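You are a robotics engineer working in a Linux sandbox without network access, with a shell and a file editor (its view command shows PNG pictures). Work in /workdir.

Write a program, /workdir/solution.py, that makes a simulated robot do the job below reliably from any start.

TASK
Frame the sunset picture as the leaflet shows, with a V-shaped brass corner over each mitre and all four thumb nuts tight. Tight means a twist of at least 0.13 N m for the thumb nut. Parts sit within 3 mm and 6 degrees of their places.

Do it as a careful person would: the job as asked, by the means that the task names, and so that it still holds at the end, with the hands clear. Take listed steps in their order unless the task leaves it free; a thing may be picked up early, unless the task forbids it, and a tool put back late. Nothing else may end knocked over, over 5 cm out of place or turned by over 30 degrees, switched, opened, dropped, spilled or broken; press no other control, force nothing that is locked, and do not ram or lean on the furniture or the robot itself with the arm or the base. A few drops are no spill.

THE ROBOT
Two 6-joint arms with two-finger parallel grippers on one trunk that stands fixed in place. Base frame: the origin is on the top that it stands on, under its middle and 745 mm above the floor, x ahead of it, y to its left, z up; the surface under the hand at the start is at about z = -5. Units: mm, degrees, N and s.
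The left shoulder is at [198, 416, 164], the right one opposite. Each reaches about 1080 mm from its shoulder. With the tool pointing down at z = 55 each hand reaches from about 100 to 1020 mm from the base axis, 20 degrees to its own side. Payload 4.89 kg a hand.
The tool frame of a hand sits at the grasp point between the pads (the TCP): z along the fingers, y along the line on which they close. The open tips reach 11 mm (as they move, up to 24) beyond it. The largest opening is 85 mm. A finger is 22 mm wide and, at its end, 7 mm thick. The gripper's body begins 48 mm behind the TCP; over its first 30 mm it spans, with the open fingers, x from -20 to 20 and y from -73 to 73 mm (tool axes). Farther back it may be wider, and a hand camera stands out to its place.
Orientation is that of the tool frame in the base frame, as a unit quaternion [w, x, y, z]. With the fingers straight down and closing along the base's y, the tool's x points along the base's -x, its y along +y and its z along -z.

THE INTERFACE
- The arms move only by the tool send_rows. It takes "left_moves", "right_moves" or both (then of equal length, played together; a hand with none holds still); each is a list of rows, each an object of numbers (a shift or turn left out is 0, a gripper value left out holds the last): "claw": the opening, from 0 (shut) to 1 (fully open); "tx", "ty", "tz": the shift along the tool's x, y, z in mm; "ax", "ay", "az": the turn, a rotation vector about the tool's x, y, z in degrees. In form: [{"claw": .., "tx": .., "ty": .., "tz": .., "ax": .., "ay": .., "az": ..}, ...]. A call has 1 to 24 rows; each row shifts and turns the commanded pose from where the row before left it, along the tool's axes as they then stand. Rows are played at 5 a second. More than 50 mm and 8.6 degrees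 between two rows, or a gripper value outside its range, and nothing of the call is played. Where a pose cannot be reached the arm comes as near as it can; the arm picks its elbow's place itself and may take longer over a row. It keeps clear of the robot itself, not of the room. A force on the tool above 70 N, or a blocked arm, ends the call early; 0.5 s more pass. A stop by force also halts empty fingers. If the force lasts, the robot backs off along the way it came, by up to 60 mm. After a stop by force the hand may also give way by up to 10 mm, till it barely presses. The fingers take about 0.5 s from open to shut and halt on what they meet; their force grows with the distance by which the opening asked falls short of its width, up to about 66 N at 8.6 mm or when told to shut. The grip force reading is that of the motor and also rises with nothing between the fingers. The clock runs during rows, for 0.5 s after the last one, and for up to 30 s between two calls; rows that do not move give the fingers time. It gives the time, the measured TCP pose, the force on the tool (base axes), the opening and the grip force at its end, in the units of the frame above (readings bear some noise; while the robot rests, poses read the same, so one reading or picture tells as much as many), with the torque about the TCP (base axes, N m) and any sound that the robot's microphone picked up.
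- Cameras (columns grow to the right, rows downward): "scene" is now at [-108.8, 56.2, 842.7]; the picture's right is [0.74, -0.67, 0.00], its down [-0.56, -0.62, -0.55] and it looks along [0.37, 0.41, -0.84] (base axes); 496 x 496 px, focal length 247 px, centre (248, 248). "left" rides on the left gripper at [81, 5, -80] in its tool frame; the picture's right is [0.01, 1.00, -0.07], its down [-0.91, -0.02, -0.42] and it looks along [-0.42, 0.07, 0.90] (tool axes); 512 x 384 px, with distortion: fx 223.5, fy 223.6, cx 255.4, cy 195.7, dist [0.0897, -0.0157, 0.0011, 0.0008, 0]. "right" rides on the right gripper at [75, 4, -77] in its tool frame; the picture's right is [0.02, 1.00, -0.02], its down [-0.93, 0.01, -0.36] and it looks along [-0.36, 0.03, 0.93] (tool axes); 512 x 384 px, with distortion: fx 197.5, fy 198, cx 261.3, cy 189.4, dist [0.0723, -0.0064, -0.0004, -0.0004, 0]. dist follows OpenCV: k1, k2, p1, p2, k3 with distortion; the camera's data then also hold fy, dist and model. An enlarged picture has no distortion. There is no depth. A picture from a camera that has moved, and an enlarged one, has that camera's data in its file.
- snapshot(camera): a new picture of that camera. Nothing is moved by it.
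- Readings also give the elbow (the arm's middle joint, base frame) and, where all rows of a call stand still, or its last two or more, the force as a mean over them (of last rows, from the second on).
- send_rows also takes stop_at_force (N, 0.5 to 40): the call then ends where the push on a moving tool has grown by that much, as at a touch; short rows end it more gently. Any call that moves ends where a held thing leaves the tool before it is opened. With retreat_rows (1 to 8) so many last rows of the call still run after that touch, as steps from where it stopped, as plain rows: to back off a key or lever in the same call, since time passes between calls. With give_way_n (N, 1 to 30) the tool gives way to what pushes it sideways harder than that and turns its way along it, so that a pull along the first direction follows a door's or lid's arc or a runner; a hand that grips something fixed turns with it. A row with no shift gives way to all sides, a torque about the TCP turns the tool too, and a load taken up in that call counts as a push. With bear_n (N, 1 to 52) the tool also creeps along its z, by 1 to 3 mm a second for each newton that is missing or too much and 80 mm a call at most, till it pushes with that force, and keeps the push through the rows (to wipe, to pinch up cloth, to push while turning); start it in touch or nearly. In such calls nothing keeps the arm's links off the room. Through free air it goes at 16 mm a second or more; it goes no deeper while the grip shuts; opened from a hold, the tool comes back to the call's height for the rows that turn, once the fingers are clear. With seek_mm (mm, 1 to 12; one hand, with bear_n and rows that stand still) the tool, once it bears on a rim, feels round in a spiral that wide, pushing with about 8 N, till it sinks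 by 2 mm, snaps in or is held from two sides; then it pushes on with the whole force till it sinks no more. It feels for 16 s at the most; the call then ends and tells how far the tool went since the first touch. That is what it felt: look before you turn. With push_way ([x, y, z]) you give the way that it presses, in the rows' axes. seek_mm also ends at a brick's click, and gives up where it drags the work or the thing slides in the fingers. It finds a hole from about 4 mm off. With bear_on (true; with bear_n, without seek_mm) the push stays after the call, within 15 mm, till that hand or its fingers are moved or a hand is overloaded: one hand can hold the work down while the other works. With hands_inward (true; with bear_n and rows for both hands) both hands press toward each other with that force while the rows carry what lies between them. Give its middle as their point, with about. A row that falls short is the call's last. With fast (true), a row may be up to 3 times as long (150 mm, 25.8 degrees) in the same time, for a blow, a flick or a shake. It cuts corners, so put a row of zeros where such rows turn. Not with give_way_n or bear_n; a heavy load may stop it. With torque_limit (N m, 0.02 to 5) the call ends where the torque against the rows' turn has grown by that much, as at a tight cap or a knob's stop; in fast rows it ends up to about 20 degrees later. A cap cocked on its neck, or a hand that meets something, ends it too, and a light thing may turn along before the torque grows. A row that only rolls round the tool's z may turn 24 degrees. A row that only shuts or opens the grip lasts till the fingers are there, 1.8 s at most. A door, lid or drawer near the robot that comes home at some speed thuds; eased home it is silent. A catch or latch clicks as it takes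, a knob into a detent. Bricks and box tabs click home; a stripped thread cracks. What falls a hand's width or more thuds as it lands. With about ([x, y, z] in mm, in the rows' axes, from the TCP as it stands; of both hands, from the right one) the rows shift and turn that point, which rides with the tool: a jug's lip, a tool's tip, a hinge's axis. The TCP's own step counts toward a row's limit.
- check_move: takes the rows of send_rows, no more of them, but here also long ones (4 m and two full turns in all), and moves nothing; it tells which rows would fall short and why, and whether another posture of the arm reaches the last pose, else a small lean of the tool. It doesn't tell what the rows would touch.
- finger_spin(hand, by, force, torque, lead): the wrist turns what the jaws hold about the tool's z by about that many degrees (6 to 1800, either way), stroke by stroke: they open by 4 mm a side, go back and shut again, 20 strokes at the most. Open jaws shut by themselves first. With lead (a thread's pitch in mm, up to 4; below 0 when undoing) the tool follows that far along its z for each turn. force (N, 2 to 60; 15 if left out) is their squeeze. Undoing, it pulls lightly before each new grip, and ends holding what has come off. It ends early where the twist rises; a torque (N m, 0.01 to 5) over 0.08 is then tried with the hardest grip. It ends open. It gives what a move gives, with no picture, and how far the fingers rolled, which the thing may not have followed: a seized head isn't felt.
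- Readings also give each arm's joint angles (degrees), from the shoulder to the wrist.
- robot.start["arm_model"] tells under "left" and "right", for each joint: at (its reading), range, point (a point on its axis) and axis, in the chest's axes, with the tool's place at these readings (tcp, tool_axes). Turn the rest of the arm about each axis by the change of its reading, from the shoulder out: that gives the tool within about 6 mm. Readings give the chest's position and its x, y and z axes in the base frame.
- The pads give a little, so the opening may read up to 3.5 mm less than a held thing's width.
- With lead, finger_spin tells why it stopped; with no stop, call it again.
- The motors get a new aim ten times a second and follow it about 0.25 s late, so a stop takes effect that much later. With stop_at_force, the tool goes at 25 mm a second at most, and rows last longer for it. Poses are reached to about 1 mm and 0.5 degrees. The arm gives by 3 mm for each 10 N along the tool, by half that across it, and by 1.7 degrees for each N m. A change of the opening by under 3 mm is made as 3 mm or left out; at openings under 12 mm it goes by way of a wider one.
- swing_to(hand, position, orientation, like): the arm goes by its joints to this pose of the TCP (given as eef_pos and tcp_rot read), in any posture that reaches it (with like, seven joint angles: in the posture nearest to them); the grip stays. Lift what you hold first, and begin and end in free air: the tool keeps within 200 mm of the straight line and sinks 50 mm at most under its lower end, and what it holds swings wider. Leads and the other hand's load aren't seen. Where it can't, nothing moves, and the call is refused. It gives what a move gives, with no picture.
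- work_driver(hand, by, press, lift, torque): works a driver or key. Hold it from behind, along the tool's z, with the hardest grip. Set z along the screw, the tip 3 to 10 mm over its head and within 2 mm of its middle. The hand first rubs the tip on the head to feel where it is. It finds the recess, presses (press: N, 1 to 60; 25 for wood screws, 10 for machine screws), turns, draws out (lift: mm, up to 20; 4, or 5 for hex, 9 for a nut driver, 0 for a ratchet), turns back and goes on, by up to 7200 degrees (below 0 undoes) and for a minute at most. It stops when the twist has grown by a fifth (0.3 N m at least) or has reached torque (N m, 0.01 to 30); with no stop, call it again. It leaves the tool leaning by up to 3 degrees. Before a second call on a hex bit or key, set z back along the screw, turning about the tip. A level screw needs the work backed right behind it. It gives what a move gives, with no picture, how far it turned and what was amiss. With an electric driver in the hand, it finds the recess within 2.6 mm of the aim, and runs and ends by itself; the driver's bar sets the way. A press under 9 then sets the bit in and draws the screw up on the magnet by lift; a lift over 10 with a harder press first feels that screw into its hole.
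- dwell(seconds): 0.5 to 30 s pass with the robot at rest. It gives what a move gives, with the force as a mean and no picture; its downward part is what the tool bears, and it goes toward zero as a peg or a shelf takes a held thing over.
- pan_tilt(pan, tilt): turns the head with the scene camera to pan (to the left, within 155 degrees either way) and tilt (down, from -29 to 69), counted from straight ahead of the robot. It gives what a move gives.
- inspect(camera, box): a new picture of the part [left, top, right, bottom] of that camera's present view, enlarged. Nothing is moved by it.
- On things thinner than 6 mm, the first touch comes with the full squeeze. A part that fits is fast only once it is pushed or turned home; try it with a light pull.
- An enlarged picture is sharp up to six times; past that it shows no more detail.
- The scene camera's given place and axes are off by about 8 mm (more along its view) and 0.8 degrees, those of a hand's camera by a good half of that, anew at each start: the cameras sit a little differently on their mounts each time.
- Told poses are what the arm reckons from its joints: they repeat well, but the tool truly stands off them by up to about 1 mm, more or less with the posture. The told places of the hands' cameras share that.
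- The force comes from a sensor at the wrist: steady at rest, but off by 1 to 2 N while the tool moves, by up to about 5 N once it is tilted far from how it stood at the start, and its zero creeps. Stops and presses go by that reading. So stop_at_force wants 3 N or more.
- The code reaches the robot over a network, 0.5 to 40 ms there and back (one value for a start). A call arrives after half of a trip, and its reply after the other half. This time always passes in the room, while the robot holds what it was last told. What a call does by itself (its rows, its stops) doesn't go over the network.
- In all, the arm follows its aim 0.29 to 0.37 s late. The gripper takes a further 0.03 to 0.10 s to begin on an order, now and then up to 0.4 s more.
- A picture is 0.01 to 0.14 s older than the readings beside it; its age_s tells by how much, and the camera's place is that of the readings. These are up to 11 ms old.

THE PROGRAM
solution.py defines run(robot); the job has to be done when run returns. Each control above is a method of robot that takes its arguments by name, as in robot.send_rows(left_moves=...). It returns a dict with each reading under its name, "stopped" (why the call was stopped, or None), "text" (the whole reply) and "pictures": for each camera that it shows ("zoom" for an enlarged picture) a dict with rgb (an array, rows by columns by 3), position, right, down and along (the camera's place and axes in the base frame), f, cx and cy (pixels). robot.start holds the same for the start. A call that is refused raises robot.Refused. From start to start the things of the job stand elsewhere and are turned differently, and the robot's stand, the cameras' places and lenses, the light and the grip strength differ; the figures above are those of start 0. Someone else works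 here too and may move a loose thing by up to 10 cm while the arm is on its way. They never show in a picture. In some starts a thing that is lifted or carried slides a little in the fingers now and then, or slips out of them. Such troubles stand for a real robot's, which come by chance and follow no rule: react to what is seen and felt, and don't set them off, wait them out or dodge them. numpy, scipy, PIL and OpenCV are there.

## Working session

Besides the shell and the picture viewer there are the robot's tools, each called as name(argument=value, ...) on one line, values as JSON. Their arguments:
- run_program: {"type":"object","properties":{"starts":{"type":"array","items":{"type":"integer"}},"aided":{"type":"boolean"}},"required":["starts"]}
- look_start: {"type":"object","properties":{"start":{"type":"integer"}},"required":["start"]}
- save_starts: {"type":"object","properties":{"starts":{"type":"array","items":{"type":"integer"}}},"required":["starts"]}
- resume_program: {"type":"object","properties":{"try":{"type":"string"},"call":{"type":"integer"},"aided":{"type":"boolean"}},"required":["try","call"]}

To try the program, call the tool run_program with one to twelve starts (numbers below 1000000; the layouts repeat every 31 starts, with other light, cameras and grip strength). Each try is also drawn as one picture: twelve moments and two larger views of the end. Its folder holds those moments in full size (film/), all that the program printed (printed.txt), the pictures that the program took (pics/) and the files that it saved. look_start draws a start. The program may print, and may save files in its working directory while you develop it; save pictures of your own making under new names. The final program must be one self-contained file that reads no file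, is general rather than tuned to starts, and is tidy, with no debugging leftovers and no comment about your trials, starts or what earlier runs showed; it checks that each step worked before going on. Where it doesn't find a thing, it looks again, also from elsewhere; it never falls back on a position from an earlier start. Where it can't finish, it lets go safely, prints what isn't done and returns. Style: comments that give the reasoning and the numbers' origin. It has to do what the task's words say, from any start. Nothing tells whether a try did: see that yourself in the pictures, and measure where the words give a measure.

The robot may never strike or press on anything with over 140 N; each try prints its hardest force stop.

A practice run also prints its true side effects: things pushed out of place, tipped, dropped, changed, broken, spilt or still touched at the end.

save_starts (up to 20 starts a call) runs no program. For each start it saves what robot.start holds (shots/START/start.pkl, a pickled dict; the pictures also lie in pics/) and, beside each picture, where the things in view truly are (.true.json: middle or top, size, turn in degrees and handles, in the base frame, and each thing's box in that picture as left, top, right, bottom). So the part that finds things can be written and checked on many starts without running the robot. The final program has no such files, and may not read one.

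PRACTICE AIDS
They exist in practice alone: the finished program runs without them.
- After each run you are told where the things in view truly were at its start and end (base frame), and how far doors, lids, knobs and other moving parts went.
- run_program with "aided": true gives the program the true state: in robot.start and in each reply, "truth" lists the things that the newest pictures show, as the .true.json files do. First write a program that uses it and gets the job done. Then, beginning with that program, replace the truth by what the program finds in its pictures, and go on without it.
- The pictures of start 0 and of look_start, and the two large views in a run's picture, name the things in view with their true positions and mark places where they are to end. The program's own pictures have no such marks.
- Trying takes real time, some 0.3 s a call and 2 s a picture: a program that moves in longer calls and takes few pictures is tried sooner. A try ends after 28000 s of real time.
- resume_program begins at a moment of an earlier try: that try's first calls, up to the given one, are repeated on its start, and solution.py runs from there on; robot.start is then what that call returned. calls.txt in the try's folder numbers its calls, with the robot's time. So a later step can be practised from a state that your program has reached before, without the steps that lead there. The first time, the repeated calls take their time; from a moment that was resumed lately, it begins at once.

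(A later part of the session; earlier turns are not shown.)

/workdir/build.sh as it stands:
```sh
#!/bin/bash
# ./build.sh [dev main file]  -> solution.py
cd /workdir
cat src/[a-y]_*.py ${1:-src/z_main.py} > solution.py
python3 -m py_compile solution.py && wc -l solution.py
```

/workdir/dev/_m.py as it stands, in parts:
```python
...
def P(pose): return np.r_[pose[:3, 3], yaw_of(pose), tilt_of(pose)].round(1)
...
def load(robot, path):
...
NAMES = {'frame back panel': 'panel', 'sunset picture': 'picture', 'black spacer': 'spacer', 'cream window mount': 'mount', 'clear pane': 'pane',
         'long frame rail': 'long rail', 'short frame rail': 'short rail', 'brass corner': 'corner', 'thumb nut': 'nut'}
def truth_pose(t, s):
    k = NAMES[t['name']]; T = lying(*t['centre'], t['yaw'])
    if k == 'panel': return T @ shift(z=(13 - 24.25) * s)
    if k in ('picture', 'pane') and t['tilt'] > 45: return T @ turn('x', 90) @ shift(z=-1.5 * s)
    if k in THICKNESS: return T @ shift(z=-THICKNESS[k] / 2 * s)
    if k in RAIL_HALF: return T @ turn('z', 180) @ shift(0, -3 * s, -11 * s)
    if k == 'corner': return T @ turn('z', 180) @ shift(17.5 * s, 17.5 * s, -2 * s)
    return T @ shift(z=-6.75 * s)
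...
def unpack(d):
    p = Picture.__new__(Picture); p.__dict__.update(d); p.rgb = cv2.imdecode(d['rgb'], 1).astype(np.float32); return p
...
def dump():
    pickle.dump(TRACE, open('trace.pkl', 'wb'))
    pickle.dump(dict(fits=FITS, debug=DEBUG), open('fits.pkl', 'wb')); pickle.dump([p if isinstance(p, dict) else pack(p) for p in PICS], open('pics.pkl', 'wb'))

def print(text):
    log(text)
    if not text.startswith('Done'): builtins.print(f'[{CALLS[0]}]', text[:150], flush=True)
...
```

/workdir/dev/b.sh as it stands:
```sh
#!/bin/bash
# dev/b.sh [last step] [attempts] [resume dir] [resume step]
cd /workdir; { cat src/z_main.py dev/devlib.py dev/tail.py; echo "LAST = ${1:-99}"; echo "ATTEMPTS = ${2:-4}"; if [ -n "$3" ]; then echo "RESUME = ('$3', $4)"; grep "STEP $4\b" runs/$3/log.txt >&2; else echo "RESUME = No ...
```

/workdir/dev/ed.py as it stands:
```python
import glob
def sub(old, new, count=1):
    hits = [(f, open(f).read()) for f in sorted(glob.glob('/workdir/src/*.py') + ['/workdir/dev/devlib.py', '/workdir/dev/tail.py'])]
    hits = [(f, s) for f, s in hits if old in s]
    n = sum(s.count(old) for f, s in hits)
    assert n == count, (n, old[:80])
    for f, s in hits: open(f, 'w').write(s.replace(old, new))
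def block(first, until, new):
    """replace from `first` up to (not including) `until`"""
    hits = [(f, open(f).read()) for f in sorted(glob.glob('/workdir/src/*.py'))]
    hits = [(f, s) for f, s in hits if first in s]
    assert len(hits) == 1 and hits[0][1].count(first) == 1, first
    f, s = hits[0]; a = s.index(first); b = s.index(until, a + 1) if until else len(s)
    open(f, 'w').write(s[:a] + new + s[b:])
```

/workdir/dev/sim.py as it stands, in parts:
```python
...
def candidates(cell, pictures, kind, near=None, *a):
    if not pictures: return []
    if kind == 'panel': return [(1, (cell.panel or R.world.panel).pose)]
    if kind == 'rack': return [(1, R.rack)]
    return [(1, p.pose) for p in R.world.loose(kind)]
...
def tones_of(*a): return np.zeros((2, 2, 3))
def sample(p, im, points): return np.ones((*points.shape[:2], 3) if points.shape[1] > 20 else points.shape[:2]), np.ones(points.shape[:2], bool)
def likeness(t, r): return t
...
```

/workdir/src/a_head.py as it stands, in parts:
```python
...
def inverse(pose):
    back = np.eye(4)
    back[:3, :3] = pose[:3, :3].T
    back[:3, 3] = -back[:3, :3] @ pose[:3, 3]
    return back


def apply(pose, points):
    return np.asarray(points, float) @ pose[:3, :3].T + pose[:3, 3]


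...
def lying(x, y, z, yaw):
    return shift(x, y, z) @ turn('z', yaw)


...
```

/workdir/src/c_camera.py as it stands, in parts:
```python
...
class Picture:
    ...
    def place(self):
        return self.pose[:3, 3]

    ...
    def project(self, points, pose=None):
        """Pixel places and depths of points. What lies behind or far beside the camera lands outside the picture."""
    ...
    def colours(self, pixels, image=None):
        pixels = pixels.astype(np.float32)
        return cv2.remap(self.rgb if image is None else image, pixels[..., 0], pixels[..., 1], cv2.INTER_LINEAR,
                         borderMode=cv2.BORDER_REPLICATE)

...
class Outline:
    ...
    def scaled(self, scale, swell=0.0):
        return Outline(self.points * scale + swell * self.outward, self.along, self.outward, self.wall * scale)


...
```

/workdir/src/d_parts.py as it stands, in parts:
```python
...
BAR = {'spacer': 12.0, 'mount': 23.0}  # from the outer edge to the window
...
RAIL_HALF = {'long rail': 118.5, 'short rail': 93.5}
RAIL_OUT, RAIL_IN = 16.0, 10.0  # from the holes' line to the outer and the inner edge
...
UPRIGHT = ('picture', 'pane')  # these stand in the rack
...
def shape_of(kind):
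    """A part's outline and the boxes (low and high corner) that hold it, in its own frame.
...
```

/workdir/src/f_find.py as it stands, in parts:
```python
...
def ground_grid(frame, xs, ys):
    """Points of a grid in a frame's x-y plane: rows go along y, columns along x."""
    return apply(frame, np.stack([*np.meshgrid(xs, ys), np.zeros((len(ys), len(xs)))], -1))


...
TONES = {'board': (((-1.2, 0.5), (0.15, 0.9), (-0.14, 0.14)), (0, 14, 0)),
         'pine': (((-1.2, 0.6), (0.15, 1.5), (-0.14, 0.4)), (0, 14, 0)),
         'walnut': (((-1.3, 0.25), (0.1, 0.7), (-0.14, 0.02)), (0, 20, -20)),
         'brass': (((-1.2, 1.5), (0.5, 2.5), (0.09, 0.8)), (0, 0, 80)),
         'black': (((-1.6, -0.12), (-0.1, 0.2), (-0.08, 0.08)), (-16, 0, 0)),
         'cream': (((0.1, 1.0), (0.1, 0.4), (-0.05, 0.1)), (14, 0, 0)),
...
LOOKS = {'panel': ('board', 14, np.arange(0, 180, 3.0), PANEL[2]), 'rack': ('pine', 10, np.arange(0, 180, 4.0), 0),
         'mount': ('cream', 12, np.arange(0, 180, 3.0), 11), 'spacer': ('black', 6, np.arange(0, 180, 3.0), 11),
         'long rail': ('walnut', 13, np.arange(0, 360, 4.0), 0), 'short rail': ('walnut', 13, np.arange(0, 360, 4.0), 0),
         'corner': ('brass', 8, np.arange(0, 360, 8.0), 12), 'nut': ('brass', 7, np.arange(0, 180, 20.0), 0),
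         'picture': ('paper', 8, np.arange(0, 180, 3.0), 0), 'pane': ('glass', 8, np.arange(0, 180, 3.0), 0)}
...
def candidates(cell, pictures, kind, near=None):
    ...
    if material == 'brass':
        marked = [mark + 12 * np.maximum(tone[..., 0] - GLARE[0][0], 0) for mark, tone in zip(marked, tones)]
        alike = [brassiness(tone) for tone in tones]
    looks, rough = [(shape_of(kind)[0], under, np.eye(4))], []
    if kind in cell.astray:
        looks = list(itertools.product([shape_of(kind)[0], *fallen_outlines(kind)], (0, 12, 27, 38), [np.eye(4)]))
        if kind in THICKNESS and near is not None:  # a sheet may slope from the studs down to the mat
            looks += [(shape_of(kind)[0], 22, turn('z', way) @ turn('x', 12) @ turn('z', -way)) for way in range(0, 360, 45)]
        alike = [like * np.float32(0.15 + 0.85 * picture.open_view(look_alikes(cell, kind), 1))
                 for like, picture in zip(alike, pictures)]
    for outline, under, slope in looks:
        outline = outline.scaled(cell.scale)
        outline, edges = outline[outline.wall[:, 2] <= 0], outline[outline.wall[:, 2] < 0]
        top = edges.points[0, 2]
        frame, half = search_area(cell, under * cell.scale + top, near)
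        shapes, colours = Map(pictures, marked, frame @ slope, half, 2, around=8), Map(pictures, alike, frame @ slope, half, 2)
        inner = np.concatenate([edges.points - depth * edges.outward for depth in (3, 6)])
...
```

View /workdir/dev/m.png

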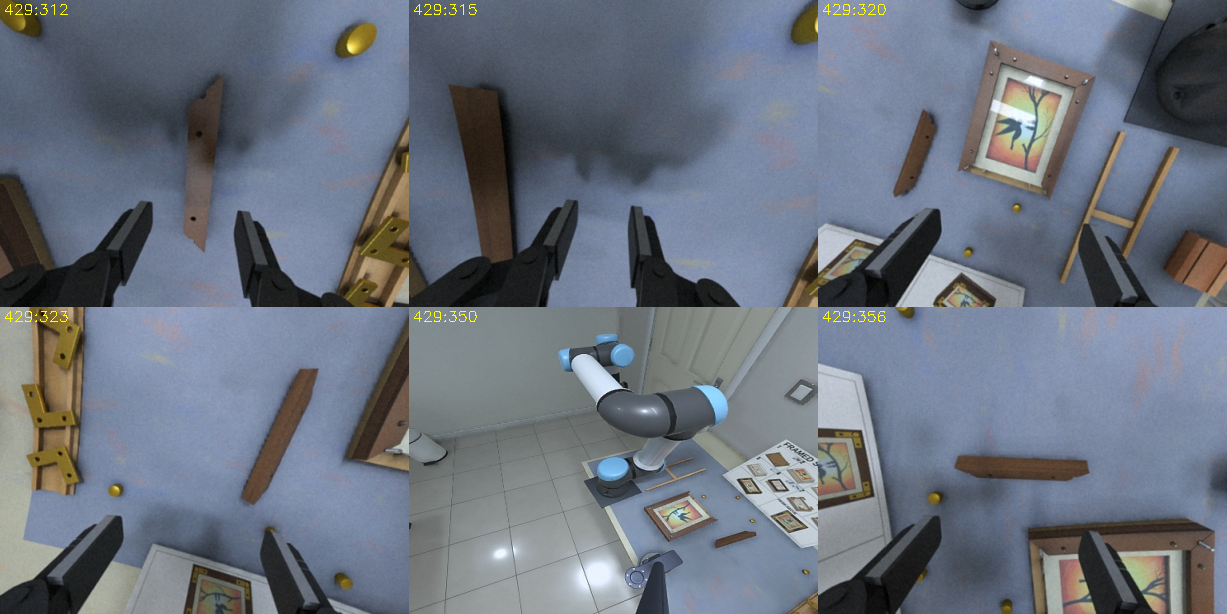

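```bash
cd /workdir && cat src/d_parts.py src/k_fallen.py
```

```text
# ---------------------------------------------------------------------------------------------------------------------
# The parts. Sizes were measured from calibrated close-ups, for a 200 x 150 picture; a kit is these times one scale.

PANEL = (119.0, 94.0, 13.0)  # half length, half width, thickness
SHEET = (100.0, 75.0)  # half length and half width of picture, spacer, mount and pane; the pins leave 0.5 mm round them
THICKNESS = {'picture': 3.0, 'spacer': 5.0, 'mount': 3.0, 'pane': 3.0}
LEVEL = {'picture': 0.0, 'spacer': 3.0, 'mount': 8.0, 'pane': 11.0}  # of each sheet's underside over the panel
RACK = (50.0, 39.5, 26.0)  # half length, half width and height of the rack in which picture and pane stand
SLOT_GAP, SLOT_FLOOR = 45.0, 6.0  # between its two slots, and the height of their bottom
BAR = {'spacer': 12.0, 'mount': 23.0}  # from the outer edge to the window
STUD = (103.0, 78.0, 35.5)  # place and height of a threaded stud; a pin stands 32 mm from it along either side
PIN_GAP, PIN_HEIGHT = 32.0, 27.0  # the pins taper from 5 to 2 mm at the top, so they catch what is within 1.7 mm
RAIL_HALF = {'long rail': 118.5, 'short rail': 93.5}
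RAIL_OUT, RAIL_IN = 16.0, 10.0  # from the holes' line to the outer and the inner edge
RAIL_HEIGHT, RAIL_LIP, RAIL_FOOT = 22.0, 8.0, 12.0  # its section is an L: the thickness of its lip and of its foot
LEG_HALF, LEG_END, BRASS = 8.75, 43.75, 4.0  # a corner's leg: half its width, knee hole to its end, thickness
NUT_RADIUS, NUT_HEIGHT, DOME = 9.4, 13.5, (8.6, 11.0)  # the dome: its rim's radius and height
ORDER = ('picture', 'spacer', 'mount', 'pane', 'long rail', 'short rail', 'corner', 'nut')
UPRIGHT = ('picture', 'pane')  # these stand in the rack
LEAFLET_SLOPE = 54.0  # degrees from the level; it is 400 to 440 mm wide and up to 280 high


@functools.lru_cache(maxsize=None)
def shape_of(kind):
    """A part's outline and the boxes (low and high corner) that hold it, in its own frame.

    That frame lies in the underside: in the middle for the sheets and a nut, between the holes of a rail (y outward),
    in the knee hole of a corner (legs along -x and -y). The panel's lies in its top."""
    if kind == 'panel':
        a, b, thickness = PANEL
        studs = [((x - 3, y - 3, 0), (x + 3, y + 3, STUD[2])) for x, y in rectangle(*STUD[:2])]
        pins = [((x - 3, y - 3, 0), (x + 3, y + 3, PIN_HEIGHT))
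                for x, y in rectangle(STUD[0] - PIN_GAP, STUD[1]) + rectangle(STUD[0], STUD[1] - PIN_GAP)]
        return polygon(rectangle(a, b), 0, thickness), [((-a, -b, -thickness), (a, b, 0)), *studs, *pins]
    if kind == 'rack':
        a, b, top = RACK
        return polygon(rectangle(a, b), top, top), [((-a, -b, 0), (a, b, top))]
    if kind in THICKNESS:
        (a, b), top = SHEET, THICKNESS[kind]
        outline = polygon(rectangle(a, b), top, top)
        if kind not in BAR:
            return outline, [((-a, -b, 0), (a, b, top))]
        c, d = a - BAR[kind], b - BAR[kind]
        return (outline + polygon(rectangle(c, d)[::-1], top, top),
                [((-a, -b, 0), (a, -d, top)), ((-a, d, 0), (a, b, top)),
                 ((-a, -b, 0), (-c, b, top)), ((c, -b, 0), (a, b, top))])
    if kind in RAIL_HALF:
        half, inner = RAIL_HALF[kind], RAIL_HALF[kind] - RAIL_OUT - RAIL_IN
        corners = [(half, RAIL_OUT), (-half, RAIL_OUT), (-inner, -RAIL_IN), (inner, -RAIL_IN)]
        outline = polygon(corners, RAIL_HEIGHT, RAIL_LIP, 2.0)
        notch = half + 0.5 - RAIL_OUT  # where the stud passes through the mitre
        outline = outline[np.hypot(np.abs(outline.points[:, 0]) - notch, outline.points[:, 1]) > 5]
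        for side in (-1, 1):
            outline += circle(side * (notch - PIN_GAP), 0, RAIL_HEIGHT, 2.7, hole=True)
        return outline, [((-inner - 6, -RAIL_IN, 0), (inner + 6, RAIL_OUT, RAIL_HEIGHT)),
                         ((-half, 3, 0), (half, RAIL_OUT, RAIL_HEIGHT))]
    if kind == 'corner':
        w, e = LEG_HALF, LEG_END
        outline = polygon([(w, w), (-e, w), (-e, -w), (-w, -w), (-w, -e), (w, -e)], BRASS, BRASS, 1.5)
        for x, y in ((0, 0), (-PIN_GAP, 0), (0, -PIN_GAP)):
            outline += circle(x, y, BRASS, 3.25, hole=True)
        return outline, [((-e, -w, 0), (w, w, BRASS)), ((-w, -e, 0), (w, w, BRASS))]
    r = NUT_RADIUS
    rim = circle(0, 0, DOME[1], DOME[0], count=48, wall=DOME[1])
    rim.wall += (r - DOME[0]) * rim.outward
    return rim.solid(), [((-r, -r, 0), (r, r, NUT_HEIGHT))]


def fallen_outlines(kind):
    """How else a fallen part may look from above: a rail on its outer side or tipped onto its lip, a nut on its side."""
    if kind in RAIL_HALF:
        half, inner = RAIL_HALF[kind], RAIL_HALF[kind] - RAIL_OUT - RAIL_IN
        return [polygon([(half, 14), (-half, 14), (-half, -8), (half, -8)], 14, 14),
                polygon([(half, 20), (-half, 20), (-half, 3), (-inner, -14), (inner, -14), (half, 3)], 12, 12)]
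    return [polygon(rectangle(NUT_HEIGHT / 2, NUT_RADIUS), NUT_RADIUS, NUT_RADIUS, 1.5)] * (kind == 'nut')


class Part:
    def __init__(self, kind, pose, scale):
        self.kind, self.pose, self.scale = kind, pose, scale
        self.seat = None  # its pose on the panel, once it is there
        self.done = False  # of a sheet that was felt to lie flat, or a nut that is tight
        self.nominal, self.nominal_boxes = shape_of(kind)

    @property
    def outline(self):
        return self.nominal.scaled(self.scale)

    @property
    def boxes(self):
        return np.array(self.nominal_boxes, float) * self.scale

    @property
    def centre(self):
        return apply(self.pose, self.boxes.mean((0, 1)))

    @property
    def stands(self):
        return tilt_of(self.pose) > 60

    def bodies(self):
        return [apply(self.pose, box_corners(*box)) for box in self.boxes]

    def hull(self):
        """Points all over the part, in its own frame, no more than 40 mm apart."""
        grids = [[np.linspace(a, b, 2 + int((b - a) / 40)) for a, b in zip(*box)] for box in self.boxes]
        return np.concatenate([np.array(list(itertools.product(*grid))) for grid in grids])

    def distance(self, points, axes=3):
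        """How far points are from the part; with two axes, as seen from above."""
        local = apply(inverse(self.pose), points)[..., :axes]
        return np.min([box_distance(local, *box) for box in self.boxes[..., :axes]], axis=0)


def box_distance(points, low, high):
    beyond = np.maximum(low - points, points - high)
    return np.linalg.norm(np.maximum(beyond, 0), axis=-1) + np.minimum(beyond.max(-1), 0)


def seats_of(kind, scale):
    """The places for a kind of part on the panel. Each entry lists the turns in which the part fits there."""
    if kind in THICKNESS:
        return [[lying(0, 0, LEVEL[kind] * scale, yaw) for yaw in (0, 180)]]
    if kind in RAIL_HALF:
        yaws, out = ((0, 180), STUD[1]) if kind == 'long rail' else ((90, 270), STUD[0])
        return [[turn('z', yaw) @ shift(y=out * scale)] for yaw in yaws]
    studs = zip(rectangle(STUD[0] * scale, STUD[1] * scale), (180, 270, 0, 90))
    if kind == 'corner':
        return [[lying(x, y, RAIL_HEIGHT * scale, yaw)] for (x, y), yaw in studs]
    return [[lying(x, y, (RAIL_HEIGHT + BRASS) * scale, yaw) for yaw in range(0, 360, 45)] for (x, y), _ in studs]


# ---------------------------------------------------------------------------------------------------------------------
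# Parts that have fallen, or lie where they cannot be taken, are brought to a clear place and turned right side up.

LEANING, ON_SIDE, OVERTURNED, ON_BACK = 49, 90, 180, 270  # rolls about x; a rail leans on its lip or lies on its back
LEANING_WIDTH = 33.7  # of the rail's 26 x 22 mm section at that roll
NUT_LEANS = (50, -30)  # of the tool, before and after it turns a nut; any farther, the camera would touch the mat


def upright_tool(frame, height, opening):
    """The tool pointing down a frame's z axis, with its tips at this height."""
    return frame @ shift(z=height + tip_reach(opening)) @ DOWN


def nut_tool(height, lean):
    """The tool's pose for turning a nut of this height. The pads take it with their lower corner, to clear the mat."""
    return upright_tool(lying(0, 0, height / 2, -90) @ turn('y', lean) @ shift(x=-4), -3, 2 * NUT_RADIUS)


def clear_spot(cell, arm, part, grip):
    """A bare place on the mat for a part, with room for the leaning hand that may have to turn it over there."""
    half = part.boxes[..., :2].max((0, 1)) - part.boxes[..., :2].mean((0, 1)) + (20, 35)
    needed, tools = ground_grid(np.eye(4), *(np.arange(-h, h, 5) for h in half)).reshape(-1, 3), [grip]
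    if part.kind in RAIL_HALF:
        needed = np.r_[needed, ground_grid(np.eye(4), np.arange(-30, 31, 5), np.arange(-160, -40, 5)).reshape(-1, 3)]
        tools += [upright_tool(shift(z=20) @ turn('x', 60), 0, 0)]
    elif part.kind == 'nut':
        tools += [nut_tool(NUT_HEIGHT, lean) for lean in NUT_LEANS]
    pictures = cell.view(arm, part.centre, 420) + cell.view(arm, apply(cell.leaflet, [*KIT[:2], 0]), 420)
    mat = Map(pictures, [likeness(tones_of(cell, picture), MAT) for picture in pictures], *search_area(cell, 0, None), 5)
    mat.values[part.distance(mat.points, axes=2) < 8] = 0.8
    for other in {cell.panel, *cell.parts} - {part}:
        mat.values[other.distance(mat.points, axes=2) < 8] = -3
    mat.values -= np.float32(np.linalg.norm(mat.points - cell.panel.centre, axis=2) / 2e4)  # best near the frame
    spots = [spot for yaw in range(0, 360, 15) for spot in mat.slide(needed, NOTHING, [yaw], 0.7)[:12]]
    for mark, spot in best_first(spots):
        if (cell.ease(arm, [spot @ tool for tool in tools]) > 12
                and min(hand_room(cell, part, spot @ tool, 30, cell.table) for tool in tools) > 5):
            log('spot', P(spot), mark)
            return spot
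    raise Trouble(f'there is no clear place for the {part.kind}')


def rough_grips(cell, part):
    """(mark, arm, grip, opening) for a part whose pose is only roughly known: wide, and down to what it lies on. A
    leaning rail is 8 mm wider than a standing one, and may be seen 7 mm off."""
    places, spare, grips = [np.eye(4)], (18, 10), []
    if part.kind in RAIL_HALF:
        places, spare = [shift(x * RAIL_HALF[part.kind], 0, -14 * part.scale) for x in (0, -0.4, 0.4)], (28, 16)
    for arm, lean, place in itertools.product(cell.arms, (0, 15, 30), places):
        for grip, _ in grips_of(part, lean):
            tool = part.pose @ place @ grip
            ease = cell.ease(arm, [tool, shift(z=60) @ tool])
            cost = max(12 - ease, 0) + lean / 3 + abs((place @ grip)[0, 3]) / 10 + 2 * (arm is not cell.working)
            for more in spare if ease > 0 else ():
                room = hand_room(cell, part, tool, grip_width(part) + more, part.pose[2, 3])
                grips.append((min(room, 4) + (more - spare[0] - cost) / 10, arm, place @ grip, grip_width(part) + more))
    return best_first(grips)


def drag(cell, part, way):
    """Draws a part along, pressing on its top: the pads grip better than the mat does. False if it is out of reach."""
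    top = apply(part.pose, np.r_[part.boxes[0].mean(0)[:2], part.boxes[0, 1, 2]])
    start = lying(*top + way / 8, np.degrees(np.arctan2(way[1], way[0])))
    arm, tools = fingertips(cell, [start, shift(*way) @ start], (90, 270))
    if tools:
        log('shove', way)
        cell.travel(arm, shift(z=40) @ tools[0], opening=0)
        arm.lower(shift(z=-25) @ tools[0], force=3)
        arm.play([shift(*share * way - [0, 0, 1]) @ arm.aim for share in np.linspace(0, 1, 9)], stop_at_force=20)
        arm.rise(45)
        part.pose = shift(*way) @ part.pose
    return bool(tools)


def clear_of_base(cell, part):
    """Draws a part away from a base that overhangs its edge, where no hand gets down. True if it did."""
    spoke = nearest_spoke(cell, apply(part.pose, part.outline.points))
    return np.linalg.norm(spoke) < BULGE + 15 and drag(cell, part, np.r_[30 * unit(spoke), 0])


def shove(cell, part):
    """Draws a part away from what keeps the fingers off it."""
    def room(way):
        points = apply(shift(*way) @ part.pose, part.hull()[part.hull()[:, 2] > 0])
        return np.min([other.distance(points) for other in (cell.panel, *cell.parts) if other is not part], 0).clip(None, 25).mean()

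    ways = [apply(turn('z', angle + 10 * cell.attempt), [30, 0, 0]) for angle in range(0, 360, 30)]
    if not any(drag(cell, part, way) for way in sorted(ways, key=lambda way: -room(way / 3) - room(way))):
        raise cell.forget(part, 'is out of reach')


def straddle(cell, arm, tool, opening, width, deeper):
    """Lowers the fingers on either side of a part, so much deeper than this pose unless they touch what it lies on. They
    then back off by what they will advance in shutting."""
    cell.travel(arm, shift(z=50) @ tool, opening)
    if arm.lower(shift(z=-deeper) @ tool, force=3, step=4):
        arm.line(shift(z=0.7 + tip_reach(width) - tip_reach(opening)) @ arm.aim)


def set_down(cell, arm, part, pose):
    """Lowers the held part through this pose till it touches, and draws the opened fingers off it."""
    cell.travel(arm, shift(z=25) @ pose @ arm.hold)
    arm.lower(shift(z=-80) @ arm.aim, force=3)
    arm.held, part.pose = None, lying(*pose[:2, 3], cell.table, yaw_of(pose))
    cell.parts.insert(0, part)
    arm.grip(max(arm.opening + 4, 13))
    arm.grip(arm.opening + 4)
    arm.line(arm.aim @ shift(z=-30), 5)
    arm.rise(40)


def fetch(cell, part):
    """Brings a part to a clear place on the mat, or first draws it clear of what is in the fingers' way."""
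    if cell.attempt % 2 == 0 and clear_of_base(cell, part):
        return None
    grips = rough_grips(cell, part)
    log('fetch', part.kind, grips and grips[0][0])
    if not grips or grips[0][0] < (-3, -0.5)[cell.attempt % 2] or part.kind in BAR:  # a tight grip is tried every other time
        return shove(cell, part)
    _, arm, grip, opening = grips[0]
    spot = clear_spot(cell, arm, part, grip)
    straddle(cell, arm, part.pose @ grip, opening, grip_width(part), 22)  # its height is known to about 17 mm
    arm.grip(0)
    log('straddle', part.kind, arm.opening / part.scale, apply(arm.pose, [0, 0, tip_reach(arm.opening)])[2] - cell.table)
    if not 11.5 * part.scale < arm.opening < 1.4 * grip_width(part):  # a rail's foot will do, but not a bar of a rest
        if apply(arm.pose, [0, 0, tip_reach(arm.opening)])[2] < cell.table + 10:
            raise cell.forget(part, 'was not between the fingers')
        let_go(cell, arm)  # they have landed on something beside it
        return shove(cell, part)
    lowest = lying(*part.pose[:2, 3], cell.table, yaw_of(part.pose))  # it is carried as if it had reached to the table
    take_up(cell, arm, part, arm.opening, lowest)
    cell.spot = spot
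    set_down(cell, arm, part, spot)


def solids_of(part):
    """Convex bodies (their corner points) that make up a nut, or a rail's foot and top."""
    if part.kind == 'nut':
        rings = ((0, NUT_RADIUS - 0.4), DOME[::-1], (NUT_HEIGHT - 0.3, 3))
        return [part.scale * np.concatenate([circle(0, 0, z, radius, count=20).points for z, radius in rings])]
    return [part.scale * np.array([(end * (RAIL_HALF[part.kind] - RAIL_OUT + y), y, z)
                                   for end in (-1, 1) for y in (inner, RAIL_OUT) for z in (low, RAIL_HEIGHT)])
            for inner, low in ((RAIL_OUT - RAIL_FOOT, 0), (-RAIL_IN, RAIL_HEIGHT - RAIL_LIP))]


def resting(part, roll):
    """The pose of a part that is rolled about its x axis, from the point of the table under its middle."""
    _, y, z = apply(turn('x', roll), np.concatenate(solids_of(part))).T
    return shift(0, -(y.min() + y.max()) / 2, -z.min()) @ turn('x', roll)


def how_it_lies(cell, arm, part):
    """(roll, place) at which a part best covers its shape in pictures: from two sides for a rail, from above for a nut.

    The ends of a nut on its side look alike, so it is taken to lie as a turn on the clear place leaves it. If it was
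    the other way round, it gets right side up in three turns instead of one."""
    pictures, nut, solids = [], part.kind == 'nut', solids_of(part)
    sides = [[(yaw, 40), (yaw + 180, -10), (yaw, 28), (yaw + 180, 2)] for yaw in yaw_of(part.pose) + np.array([90, -90])]
    for directions in [None] if nut else sides:
        seen = cell.view(arm, part.centre, 220, directions) or cell.view(arm, part.centre, 220)
        pictures += [cell.enlarge(arm, picture, part.bodies(), 20) for picture in seen]
    tones = [tones_of(cell, picture) for picture in pictures]
    images = [picture.clear * (brassiness(tone) - 0.5 if nut else 0.5 - likeness(tone, MAT))
              for tone, picture in zip(tones, pictures)]

    def cover(pose):
        masks = [np.zeros(image.shape, np.uint8) for image in images]
        for (picture, mask), solid in itertools.product(zip(pictures, masks), solids):
            cv2.fillConvexPoly(mask, cv2.convexHull(np.int32(8 * picture.project(apply(pose, solid))[0])), 1, shift=3)
        return sum(image[mask > 0].sum() for image, mask in zip(images, masks))

    fits = []
    for roll, yaw in ([(0, 0), (OVERTURNED, 0), (ON_SIDE, -45), (ON_SIDE, 45)] if nut
                      else itertools.product((0, LEANING, OVERTURNED, ON_BACK), (0, 180))):
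        place, rest = lying(*part.centre[:2], cell.table, yaw_of(cell.spot if nut else part.pose) + yaw), resting(part, roll)
        for step in np.kron([[3], [1], [0.3]], np.diag([1, 1, 0, 0, 0, 4 if nut else 0.5])[[1, 0, 5]]):
            poses = [place @ motion(k * step) for k in range(-3, 4)]
            mark, place = best_first((cover(pose @ rest), pose) for pose in poses)[0]
        fits.append((mark, roll, place))
    log('lies', [(roll, round(yaw_of(place)), round(float(mark))) for mark, roll, place in best_first(fits)[:3]])
    _, roll, place = best_first(fits)[0]
    if nut and roll != ON_SIDE:
        part.pose = place = lying(*place[:3, 3], yaw_of(cell.spot))
        roll = OVERTURNED * any(shows_bore(picture, part) for picture in pictures)
    return roll, place


def turning_moves(cell, part, roll):
    """The width by which a part at this roll is taken, and the ways (tool from its place, its new pose) to turn it on."""
    s = part.scale
    if part.kind == 'nut':  # nearly a quarter turn; it tips the rest of the way
        tool = nut_tool((2 * NUT_RADIUS if roll == ON_SIDE else NUT_HEIGHT) * s, NUT_LEANS[0])
        return 2 * NUT_RADIUS * s, [(tool, cell.spot @ resting(part, roll + NUT_LEANS[1] - NUT_LEANS[0]))]
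    if roll == LEANING:
        # Held by its two outermost edges and turned upright, it has a finger 9 mm under its foot. So it is stood on the
        # pane, its middle 11 mm from a free edge and the finger outside the panel. It stands from -2 to 7 degrees.
        seats = [turns[0] for kind in RAIL_HALF for turns in cell.free_seats(kind)]
        return LEANING_WIDTH * s, [
            (upright_tool(lying(end * 52 * s, 0, 0, flip), 1, LEANING_WIDTH * s),
             cell.panel.pose @ seat @ lying(0, -14 * s, (RAIL_HEIGHT - RAIL_LIP) * s, 90 * end) @ turn('x', 2))
            for seat in seats for end in (-1, 1) for flip in (0, 180)]
    # Held by the flange that stands up, it is set on its edge, 7 degrees past its balance, and falls on from there.
    aside, width, tipped = (7, RAIL_LIP, 329) if roll == ON_BACK else (-7, RAIL_FOOT, 236)
    return width * s, [(upright_tool(lying(0, aside * s, 0, flip), 16 * s, width), cell.spot @ resting(part, tipped))
                       for flip in (0, 180)]


def set_right(cell, part):
    """True if a part lies right side up on the clear place. If not, it is brought one step nearer to that."""
    if cell.spot is None or np.linalg.norm((part.pose - cell.spot)[:2, 3]) > 50:
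        fetch(cell, part)
        return False
    if part.kind == 'corner':  # its two faces are alike
        return True
    roll, place = how_it_lies(cell, cell.working, part)
    part.pose = place @ resting(part, 0)
    if not roll:
        return True
    if roll == LEANING:
        find_panel_again(cell, cell.working)
    (width, moves), options = turning_moves(cell, part, roll), []
    for arm, (tool, pose) in itertools.product(cell.arms, moves):
        grip = inverse(resting(part, roll)) @ tool
        ease = min(min(cell.ease(arm, [end, shift(z=50) @ end], apply(inverse(grip), part.hull())),
                       4 * hand_room(cell, part, end, width + 8, cell.table)) for end in (place @ tool, pose @ grip))
        options.append((min(ease, 12), arm, tool, grip, pose))
    ease, arm, tool, grip, pose = best_first(options)[0]
    log('turn', roll, arm.name, ease)
    if ease > 0:
        cell.change_to(arm)
        straddle(cell, arm, place @ tool, width + 12, width, 4 * (roll == LEANING))
        take_up(cell, arm, part, width, place @ resting(part, roll))
        set_down(cell, arm, part, pose)
    else:
        fetch(cell, part)
    return False
```

```bash
cd /workdir && cat > dev/t76.py <<'E'
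exec(open('/workdir/dev/off.py').read())
d='runs/054_start429'
cell=load(None,d+'/state_10.pkl')
pics={p['call']:p for p in pickle.load(open(d+'/pics.pkl','rb'))}
print([c for c in pics if 300<c<400])
for c,centre,yaw in ((309,(339,-146,17),-6),(323,(331,-47,8),-10),(353,(331,-47,8),-10),(356,(331,-47,8),-10)):
    p=unpack(pics[c]); t=tones_of(cell,p)
    for y in (-8,0,8):
        v,seen=sample(p,t,ground_grid(lying(*centre,yaw),np.arange(-50,50,2.),np.array([y-1.,y+1])))
        print(c,y,np.percentile(v[seen],[10,50,90],axis=0).T.round(2).tolist(), likeness(v,TONES['walnut'][0]).mean().round(2), p.colours(p.project(ground_grid(lying(*centre,yaw),np.arange(-50,50,2.),np.array([y-1.,y+1])))[0]).mean((0,1)))
cell.astray.add('short rail')
P2=[unpack(pics[c]) for c in (353,356)]
for m,pose in candidates(cell,P2,'short rail',np.array([331,-47,0]))[:5]: print(round(m,3),P(pose))
E
python3 dev/t76.py
```

```text
[305, 309, 312, 315, 320, 323, 327, 332, 338, 341, 344, 347, 350, 353, 356, 360, 366, 369, 375, 378, 381, 384, 388, 391, 395]
309 -8 [[-0.28, -0.06, 0.04], [0.42, 0.5, 0.59], [-0.03, -0.01, 0.0]] 1.0 [118.   101.57  95.84]
309 0 [[-0.34, -0.07, 0.05], [0.43, 0.49, 0.57], [-0.03, -0.01, 0.01]] 0.99 [114.58  99.2   93.94]
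309 8 [[-0.34, -0.08, 0.03], [0.42, 0.45, 0.54], [-0.02, -0.01, 0.01]] 1.0 [112.67  99.07  94.55]
323 -8 [[-0.63, -0.59, -0.55], [0.79, 0.82, 0.85], [0.01, 0.02, 0.04]] 0.02 [97.61 72.74 55.21]
323 0 [[-0.65, -0.6, -0.55], [0.77, 0.8, 0.82], [0.0, 0.01, 0.03]] 0.07 [95.01 71.12 54.86]
323 8 [[-0.63, -0.58, -0.53], [0.63, 0.67, 0.7], [-0.02, 0.0, 0.03]] 0.93 [90.06 71.73 60.4 ]
353 -8 [[-0.63, -0.59, -0.55], [0.81, 0.85, 0.88], [0.01, 0.03, 0.05]] 0.01 [100.82  74.73  54.91]
353 0 [[-0.72, -0.66, -0.6], [0.77, 0.83, 0.89], [0.01, 0.03, 0.06]] 0.08 [92.9  69.19 51.48]
353 8 [[-0.78, -0.71, -0.67], [0.76, 0.81, 0.86], [0.01, 0.03, 0.05]] 0.1 [84.17 63.12 47.32]
356 -8 [[-0.69, -0.61, -0.58], [0.82, 0.85, 0.89], [0.01, 0.03, 0.05]] 0.0 [90.85 66.97 48.92]
356 0 [[-0.7, -0.64, -0.59], [0.79, 0.82, 0.85], [0.01, 0.03, 0.05]] 0.03 [88.01 65.63 49.28]
356 8 [[-0.89, -0.78, -0.72], [0.74, 0.78, 0.83], [-0.0, 0.03, 0.06]] 0.21 [72.83 55.13 41.85]
0.042 [247.  105.    8.  178.6   0. ]
0.04 [246.9  99.    8.   -2.8   0. ]
0.039 [ 531.  -127.    -3.6  -95.3    0. ]
0.038 [286.5 133.   -3.6  84.5   0. ]
0.038 [333.8 -41.1   8.  170.8   0. ]
```

```bash
cd /workdir && cat > dev/t77.py <<'E'
exec(open('/workdir/dev/off.py').read())
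from multiprocessing import Pool
dirs={}
for d in sorted(glob.glob('runs/0[3-9]*_start*')):
    if os.path.exists(d+'/pics.pkl') and os.path.exists(d+'/state_1.pkl'):
        n=int(d.split('start')[1])
        if n not in dirs or os.path.getsize(d+'/pics.pkl')>os.path.getsize(dirs[n]+'/pics.pkl'): dirs[n]=d
class C: pass
def work(n):
    d=dirs[n]; st=pickle.load(open(d+'/state_1.pkl','rb')); c=C(); c.leaflet=st['cell']['leaflet']; s=st['cell']['scale']; out=[]
    for q in pickle.load(open(d+'/pics.pkl','rb'))[2:130]:
        if not q.get('truth') or q['size'][0]!=512 or q['focal'][0]>300: continue
        p=unpack(q)
        if p.place[2]<180: continue
        t=tones_of(c,p)
        for x in q['truth']:
            if x['name'] not in NAMES or x['tilt']>3: continue
            k=NAMES[x['name']]
            if k in UPRIGHT or (k in BAR and x['centre'][2]>c.leaflet[2,3]+17*s): continue
            if k=='panel' and q['call']>70: continue
            if k=='spacer' and q['call']>120: continue
            pose=truth_pose(x,s); o=shape_of(k)[0].scaled(s); o=o[o.wall[:,2]<0]
            if np.linalg.norm((p.place-pose[:3,3])[:2])>0.8*p.place[2]: continue
            sets=[(LOOKS[k][0]+('-nut' if k=='nut' else ''),o.points-LOOKS[k][1]*s*o.outward)]
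            if k in RAIL_HALF and apply(inverse(pose),p.place)[1]>90: sets.append(('walnut-side',np.array([(x_,RAIL_OUT*s,13*s) for x_ in range(-40,40,4)])))
            for name,pts in sets:
                v,seen=sample(p,t,apply(pose,pts)[None])
                if seen.mean()>.8: out.append((name,n,q['call'],np.median(v[seen],0)))
    return out
cv2.setNumThreads(1)
with Pool(2) as pool: R=sum(pool.map(work,list(dirs)),[])
pickle.dump(R,open('dev/tones.pkl','wb'))
print(len(dirs))
for name in sorted({r[0] for r in R}):
    per={}
    for r in R:
        if r[0]==name: per.setdefault(r[1],[]).append(r[3])
    M=np.array([np.median(v,0) for v in per.values()]); A=np.concatenate(list(per.values()))
    print(name,len(A),TONES[name.split('-')[0]][0]); print('   per start',np.percentile(M,[0,3,50,97,100],axis=0).T.round(2).tolist()); print('   all',np.percentile(A,[1,99],axis=0).T.round(2).tolist())
E
time python3 dev/t77.py
```

```text
120
black 354 ((-1.6, -0.12), (-0.1, 0.2), (-0.08, 0.08))
   per start [[-0.93, -0.92, -0.71, -0.51, -0.49], [0.02, 0.04, 0.08, 0.13, 0.13], [-0.05, -0.04, -0.01, 0.03, 0.05]]
   all [[-1.01, -0.46], [0.02, 0.14], [-0.05, 0.04]]
board 1680 ((-1.2, 0.5), (0.15, 0.9), (-0.14, 0.14))
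   per start [[-0.21, -0.18, -0.02, 0.14, 0.18], [0.5, 0.51, 0.59, 0.69, 0.72], [-0.01, 0.01, 0.06, 0.1, 0.12]]
   all [[-0.28, 0.23], [0.5, 0.72], [-0.01, 0.12]]
brass 3381 ((-1.2, 1.5), (0.5, 2.5), (0.09, 0.8))
   per start [[-0.36, -0.25, -0.05, 0.27, 0.37], [0.8, 0.9, 1.1, 1.35, 1.49], [0.17, 0.2, 0.29, 0.39, 0.44]]
   all [[-0.61, 0.66], [0.22, 1.46], [0.01, 0.43]]
brass-nut 6633 ((-1.2, 1.5), (0.5, 2.5), (0.09, 0.8))
   per start [[-0.45, -0.42, -0.18, 0.38, 0.45], [0.42, 0.65, 1.17, 1.43, 1.52], [0.11, 0.15, 0.3, 0.41, 0.45]]
   all [[-0.71, 0.81], [0.0, 1.58], [0.0, 0.48]]
cream 823 ((0.1, 1.0), (0.1, 0.4), (-0.05, 0.1))
   per start [[0.24, 0.26, 0.43, 0.63, 0.67], [0.2, 0.21, 0.26, 0.31, 0.32], [-0.02, 0.0, 0.04, 0.07, 0.08]]
   all [[0.09, 0.71], [0.2, 0.33], [-0.0, 0.08]]
walnut 6780 ((-1.3, 0.25), (0.1, 0.7), (-0.14, 0.02))
   per start [[-0.64, -0.45, -0.29, -0.1, -0.0], [0.19, 0.38, 0.46, 0.54, 0.58], [-0.09, -0.07, -0.03, 0.0, 0.01]]
   all [[-0.86, 0.09], [0.15, 0.72], [-0.09, 0.1]]
walnut-side 844 ((-1.3, 0.25), (0.1, 0.7), (-0.14, 0.02))
   per start [[-1.5, -1.3, -1.05, -0.38, -0.21], [0.05, 0.09, 0.39, 0.54, 0.58], [-0.08, -0.08, -0.03, 0.0, 0.04]]
   all [[-1.54, -0.09], [0.0, 0.64], [-0.1, 0.04]]
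real	2m54.030s
user	5m30.655s
sys	0m1.775s
```

```bash
cd /workdir && python3 - <<'E'
exec(open('dev/ed.py').read())
sub('''MAT = (''','''MATT = ((-1.6, -0.35), (0.1, 1.1), (-0.1, 0.08))  # a tipped rail's faces lack the sheen of a level one's
MAT = (''')
sub('''        alike = [like * np.float32(0.15 + 0.85''','''        if material == 'walnut':
            alike = [np.maximum(like, likeness(tone, MATT)) for like, tone in zip(alike, tones)]
        alike = [like * np.float32(0.15 + 0.85''')
sub('MATT = (','DULL = (')
sub('likeness(tone, MATT)','likeness(tone, DULL)')
E
python3 dev/t76.py | tail -5; dev/b.sh 12 9 054_start429 10
```

```text
0.31 [331.2 -43.7  -3.6 169.4   0. ]
0.298 [333.8 -41.1   8.  170.8   0. ]
0.195 [330.8 -49.6  -3.6 170.8   0. ]
0.177 [331.3 -51.    8.   -8.    0. ]
0.099 [331.7 -39.8  -3.6 174.1   0. ]
2858 solution.py[305 541s] STEP 10 a short rail
```

resume_program(try="054_start429", call=305, aided=true)

```text
start 429: the program ran to its end; ended at 811 s after 150 calls; force stops 0; side effects: none; picture: runs/055_start429/film.png
truly, at the start (base frame, mm): frame back panel middle [221.0, 141.0, 19.0], turned 178.0 degrees; sunset picture middle [385.0, 528.0, 74.0], turned -5.0 degrees; black spacer middle [297.0, 370.0, 11.0], turned -93.0 degrees; cream window mount middle [480.0, 345.0, 8.0], turned -100.0 degrees; long frame rail middle [292.0, -255.0, 6.0], turned -12.0 degrees; short frame rail middle [339.0, -146.0, 6.0], turned -6.0 degrees; long frame rail middle [267.0, -84.0, 6.0], turned -10.0 degrees; short frame rail middle [255.0, -22.0, 6.0], turned 5.0 degrees; brass corner middle [179.0, -346.0, 9.0], turned -105.0 degrees; brass corner middle [267.0, -347.0, 9.0], turned -105.0 degrees;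 brass corner middle [345.0, -349.0, 9.0], turned 107.0 degrees; brass corner middle [427.0, -342.0, 9.0], turned -64.0 degrees; thumb nut middle [384.0, 175.0, 2.0], turned 18.0 degrees; thumb nut middle [463.0, -20.0, 2.0], turned 177.0 degrees; thumb nut middle [512.0, 100.0, 2.0], turned 119.0 degrees; thumb nut middle [445.0, -260.0, 2.0], turned -12.0 degrees
truly, at the end (base frame, mm): frame back panel middle [222.0, 142.0, 19.0], turned 178.0 degrees; sunset picture middle [222.0, 142.0, 10.0], turned 178.0 degrees; cream window mount middle [222.0, 141.0, 18.0], turned -2.0 degrees; clear pane middle [222.0, 142.0, 21.0], turned -2.0 degrees; long frame rail middle [219.0, 63.0, 19.0], turned -2.0 degrees; short frame rail middle [325.0, 137.0, 19.0], turned 88.0 degrees; long frame rail middle [225.0, 220.0, 20.0], turned 177.0 degrees; short frame rail middle [120.0, 146.0, 20.0], turned -92.0 degrees; brass corner middle [345.0, -349.0, 9.0], turned 107.0 degrees; thumb nut middle [384.0, 175.0, 2.0], turned 18.0 degrees; thumb nut middle [463.0, -20.0, 2.0], turned 177.0 degrees; thumb nut middle [512.0, 100.0, 2.0], turned 119.0 degrees; thumb nut middle [445.0, -260.0, 2.0], turned -12.0 degrees
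[314] Trouble with a short rail: the short rail has moved.
[322] Trouble with a short rail: the short rail is not where it seemed to be.
[399] Trouble with a short rail: the left arm: stopped in row 5 (left hand): the held thing left the tool; the commanded pose is now the measured one.
end step 11 sim 811 real 884 cpu 50
```

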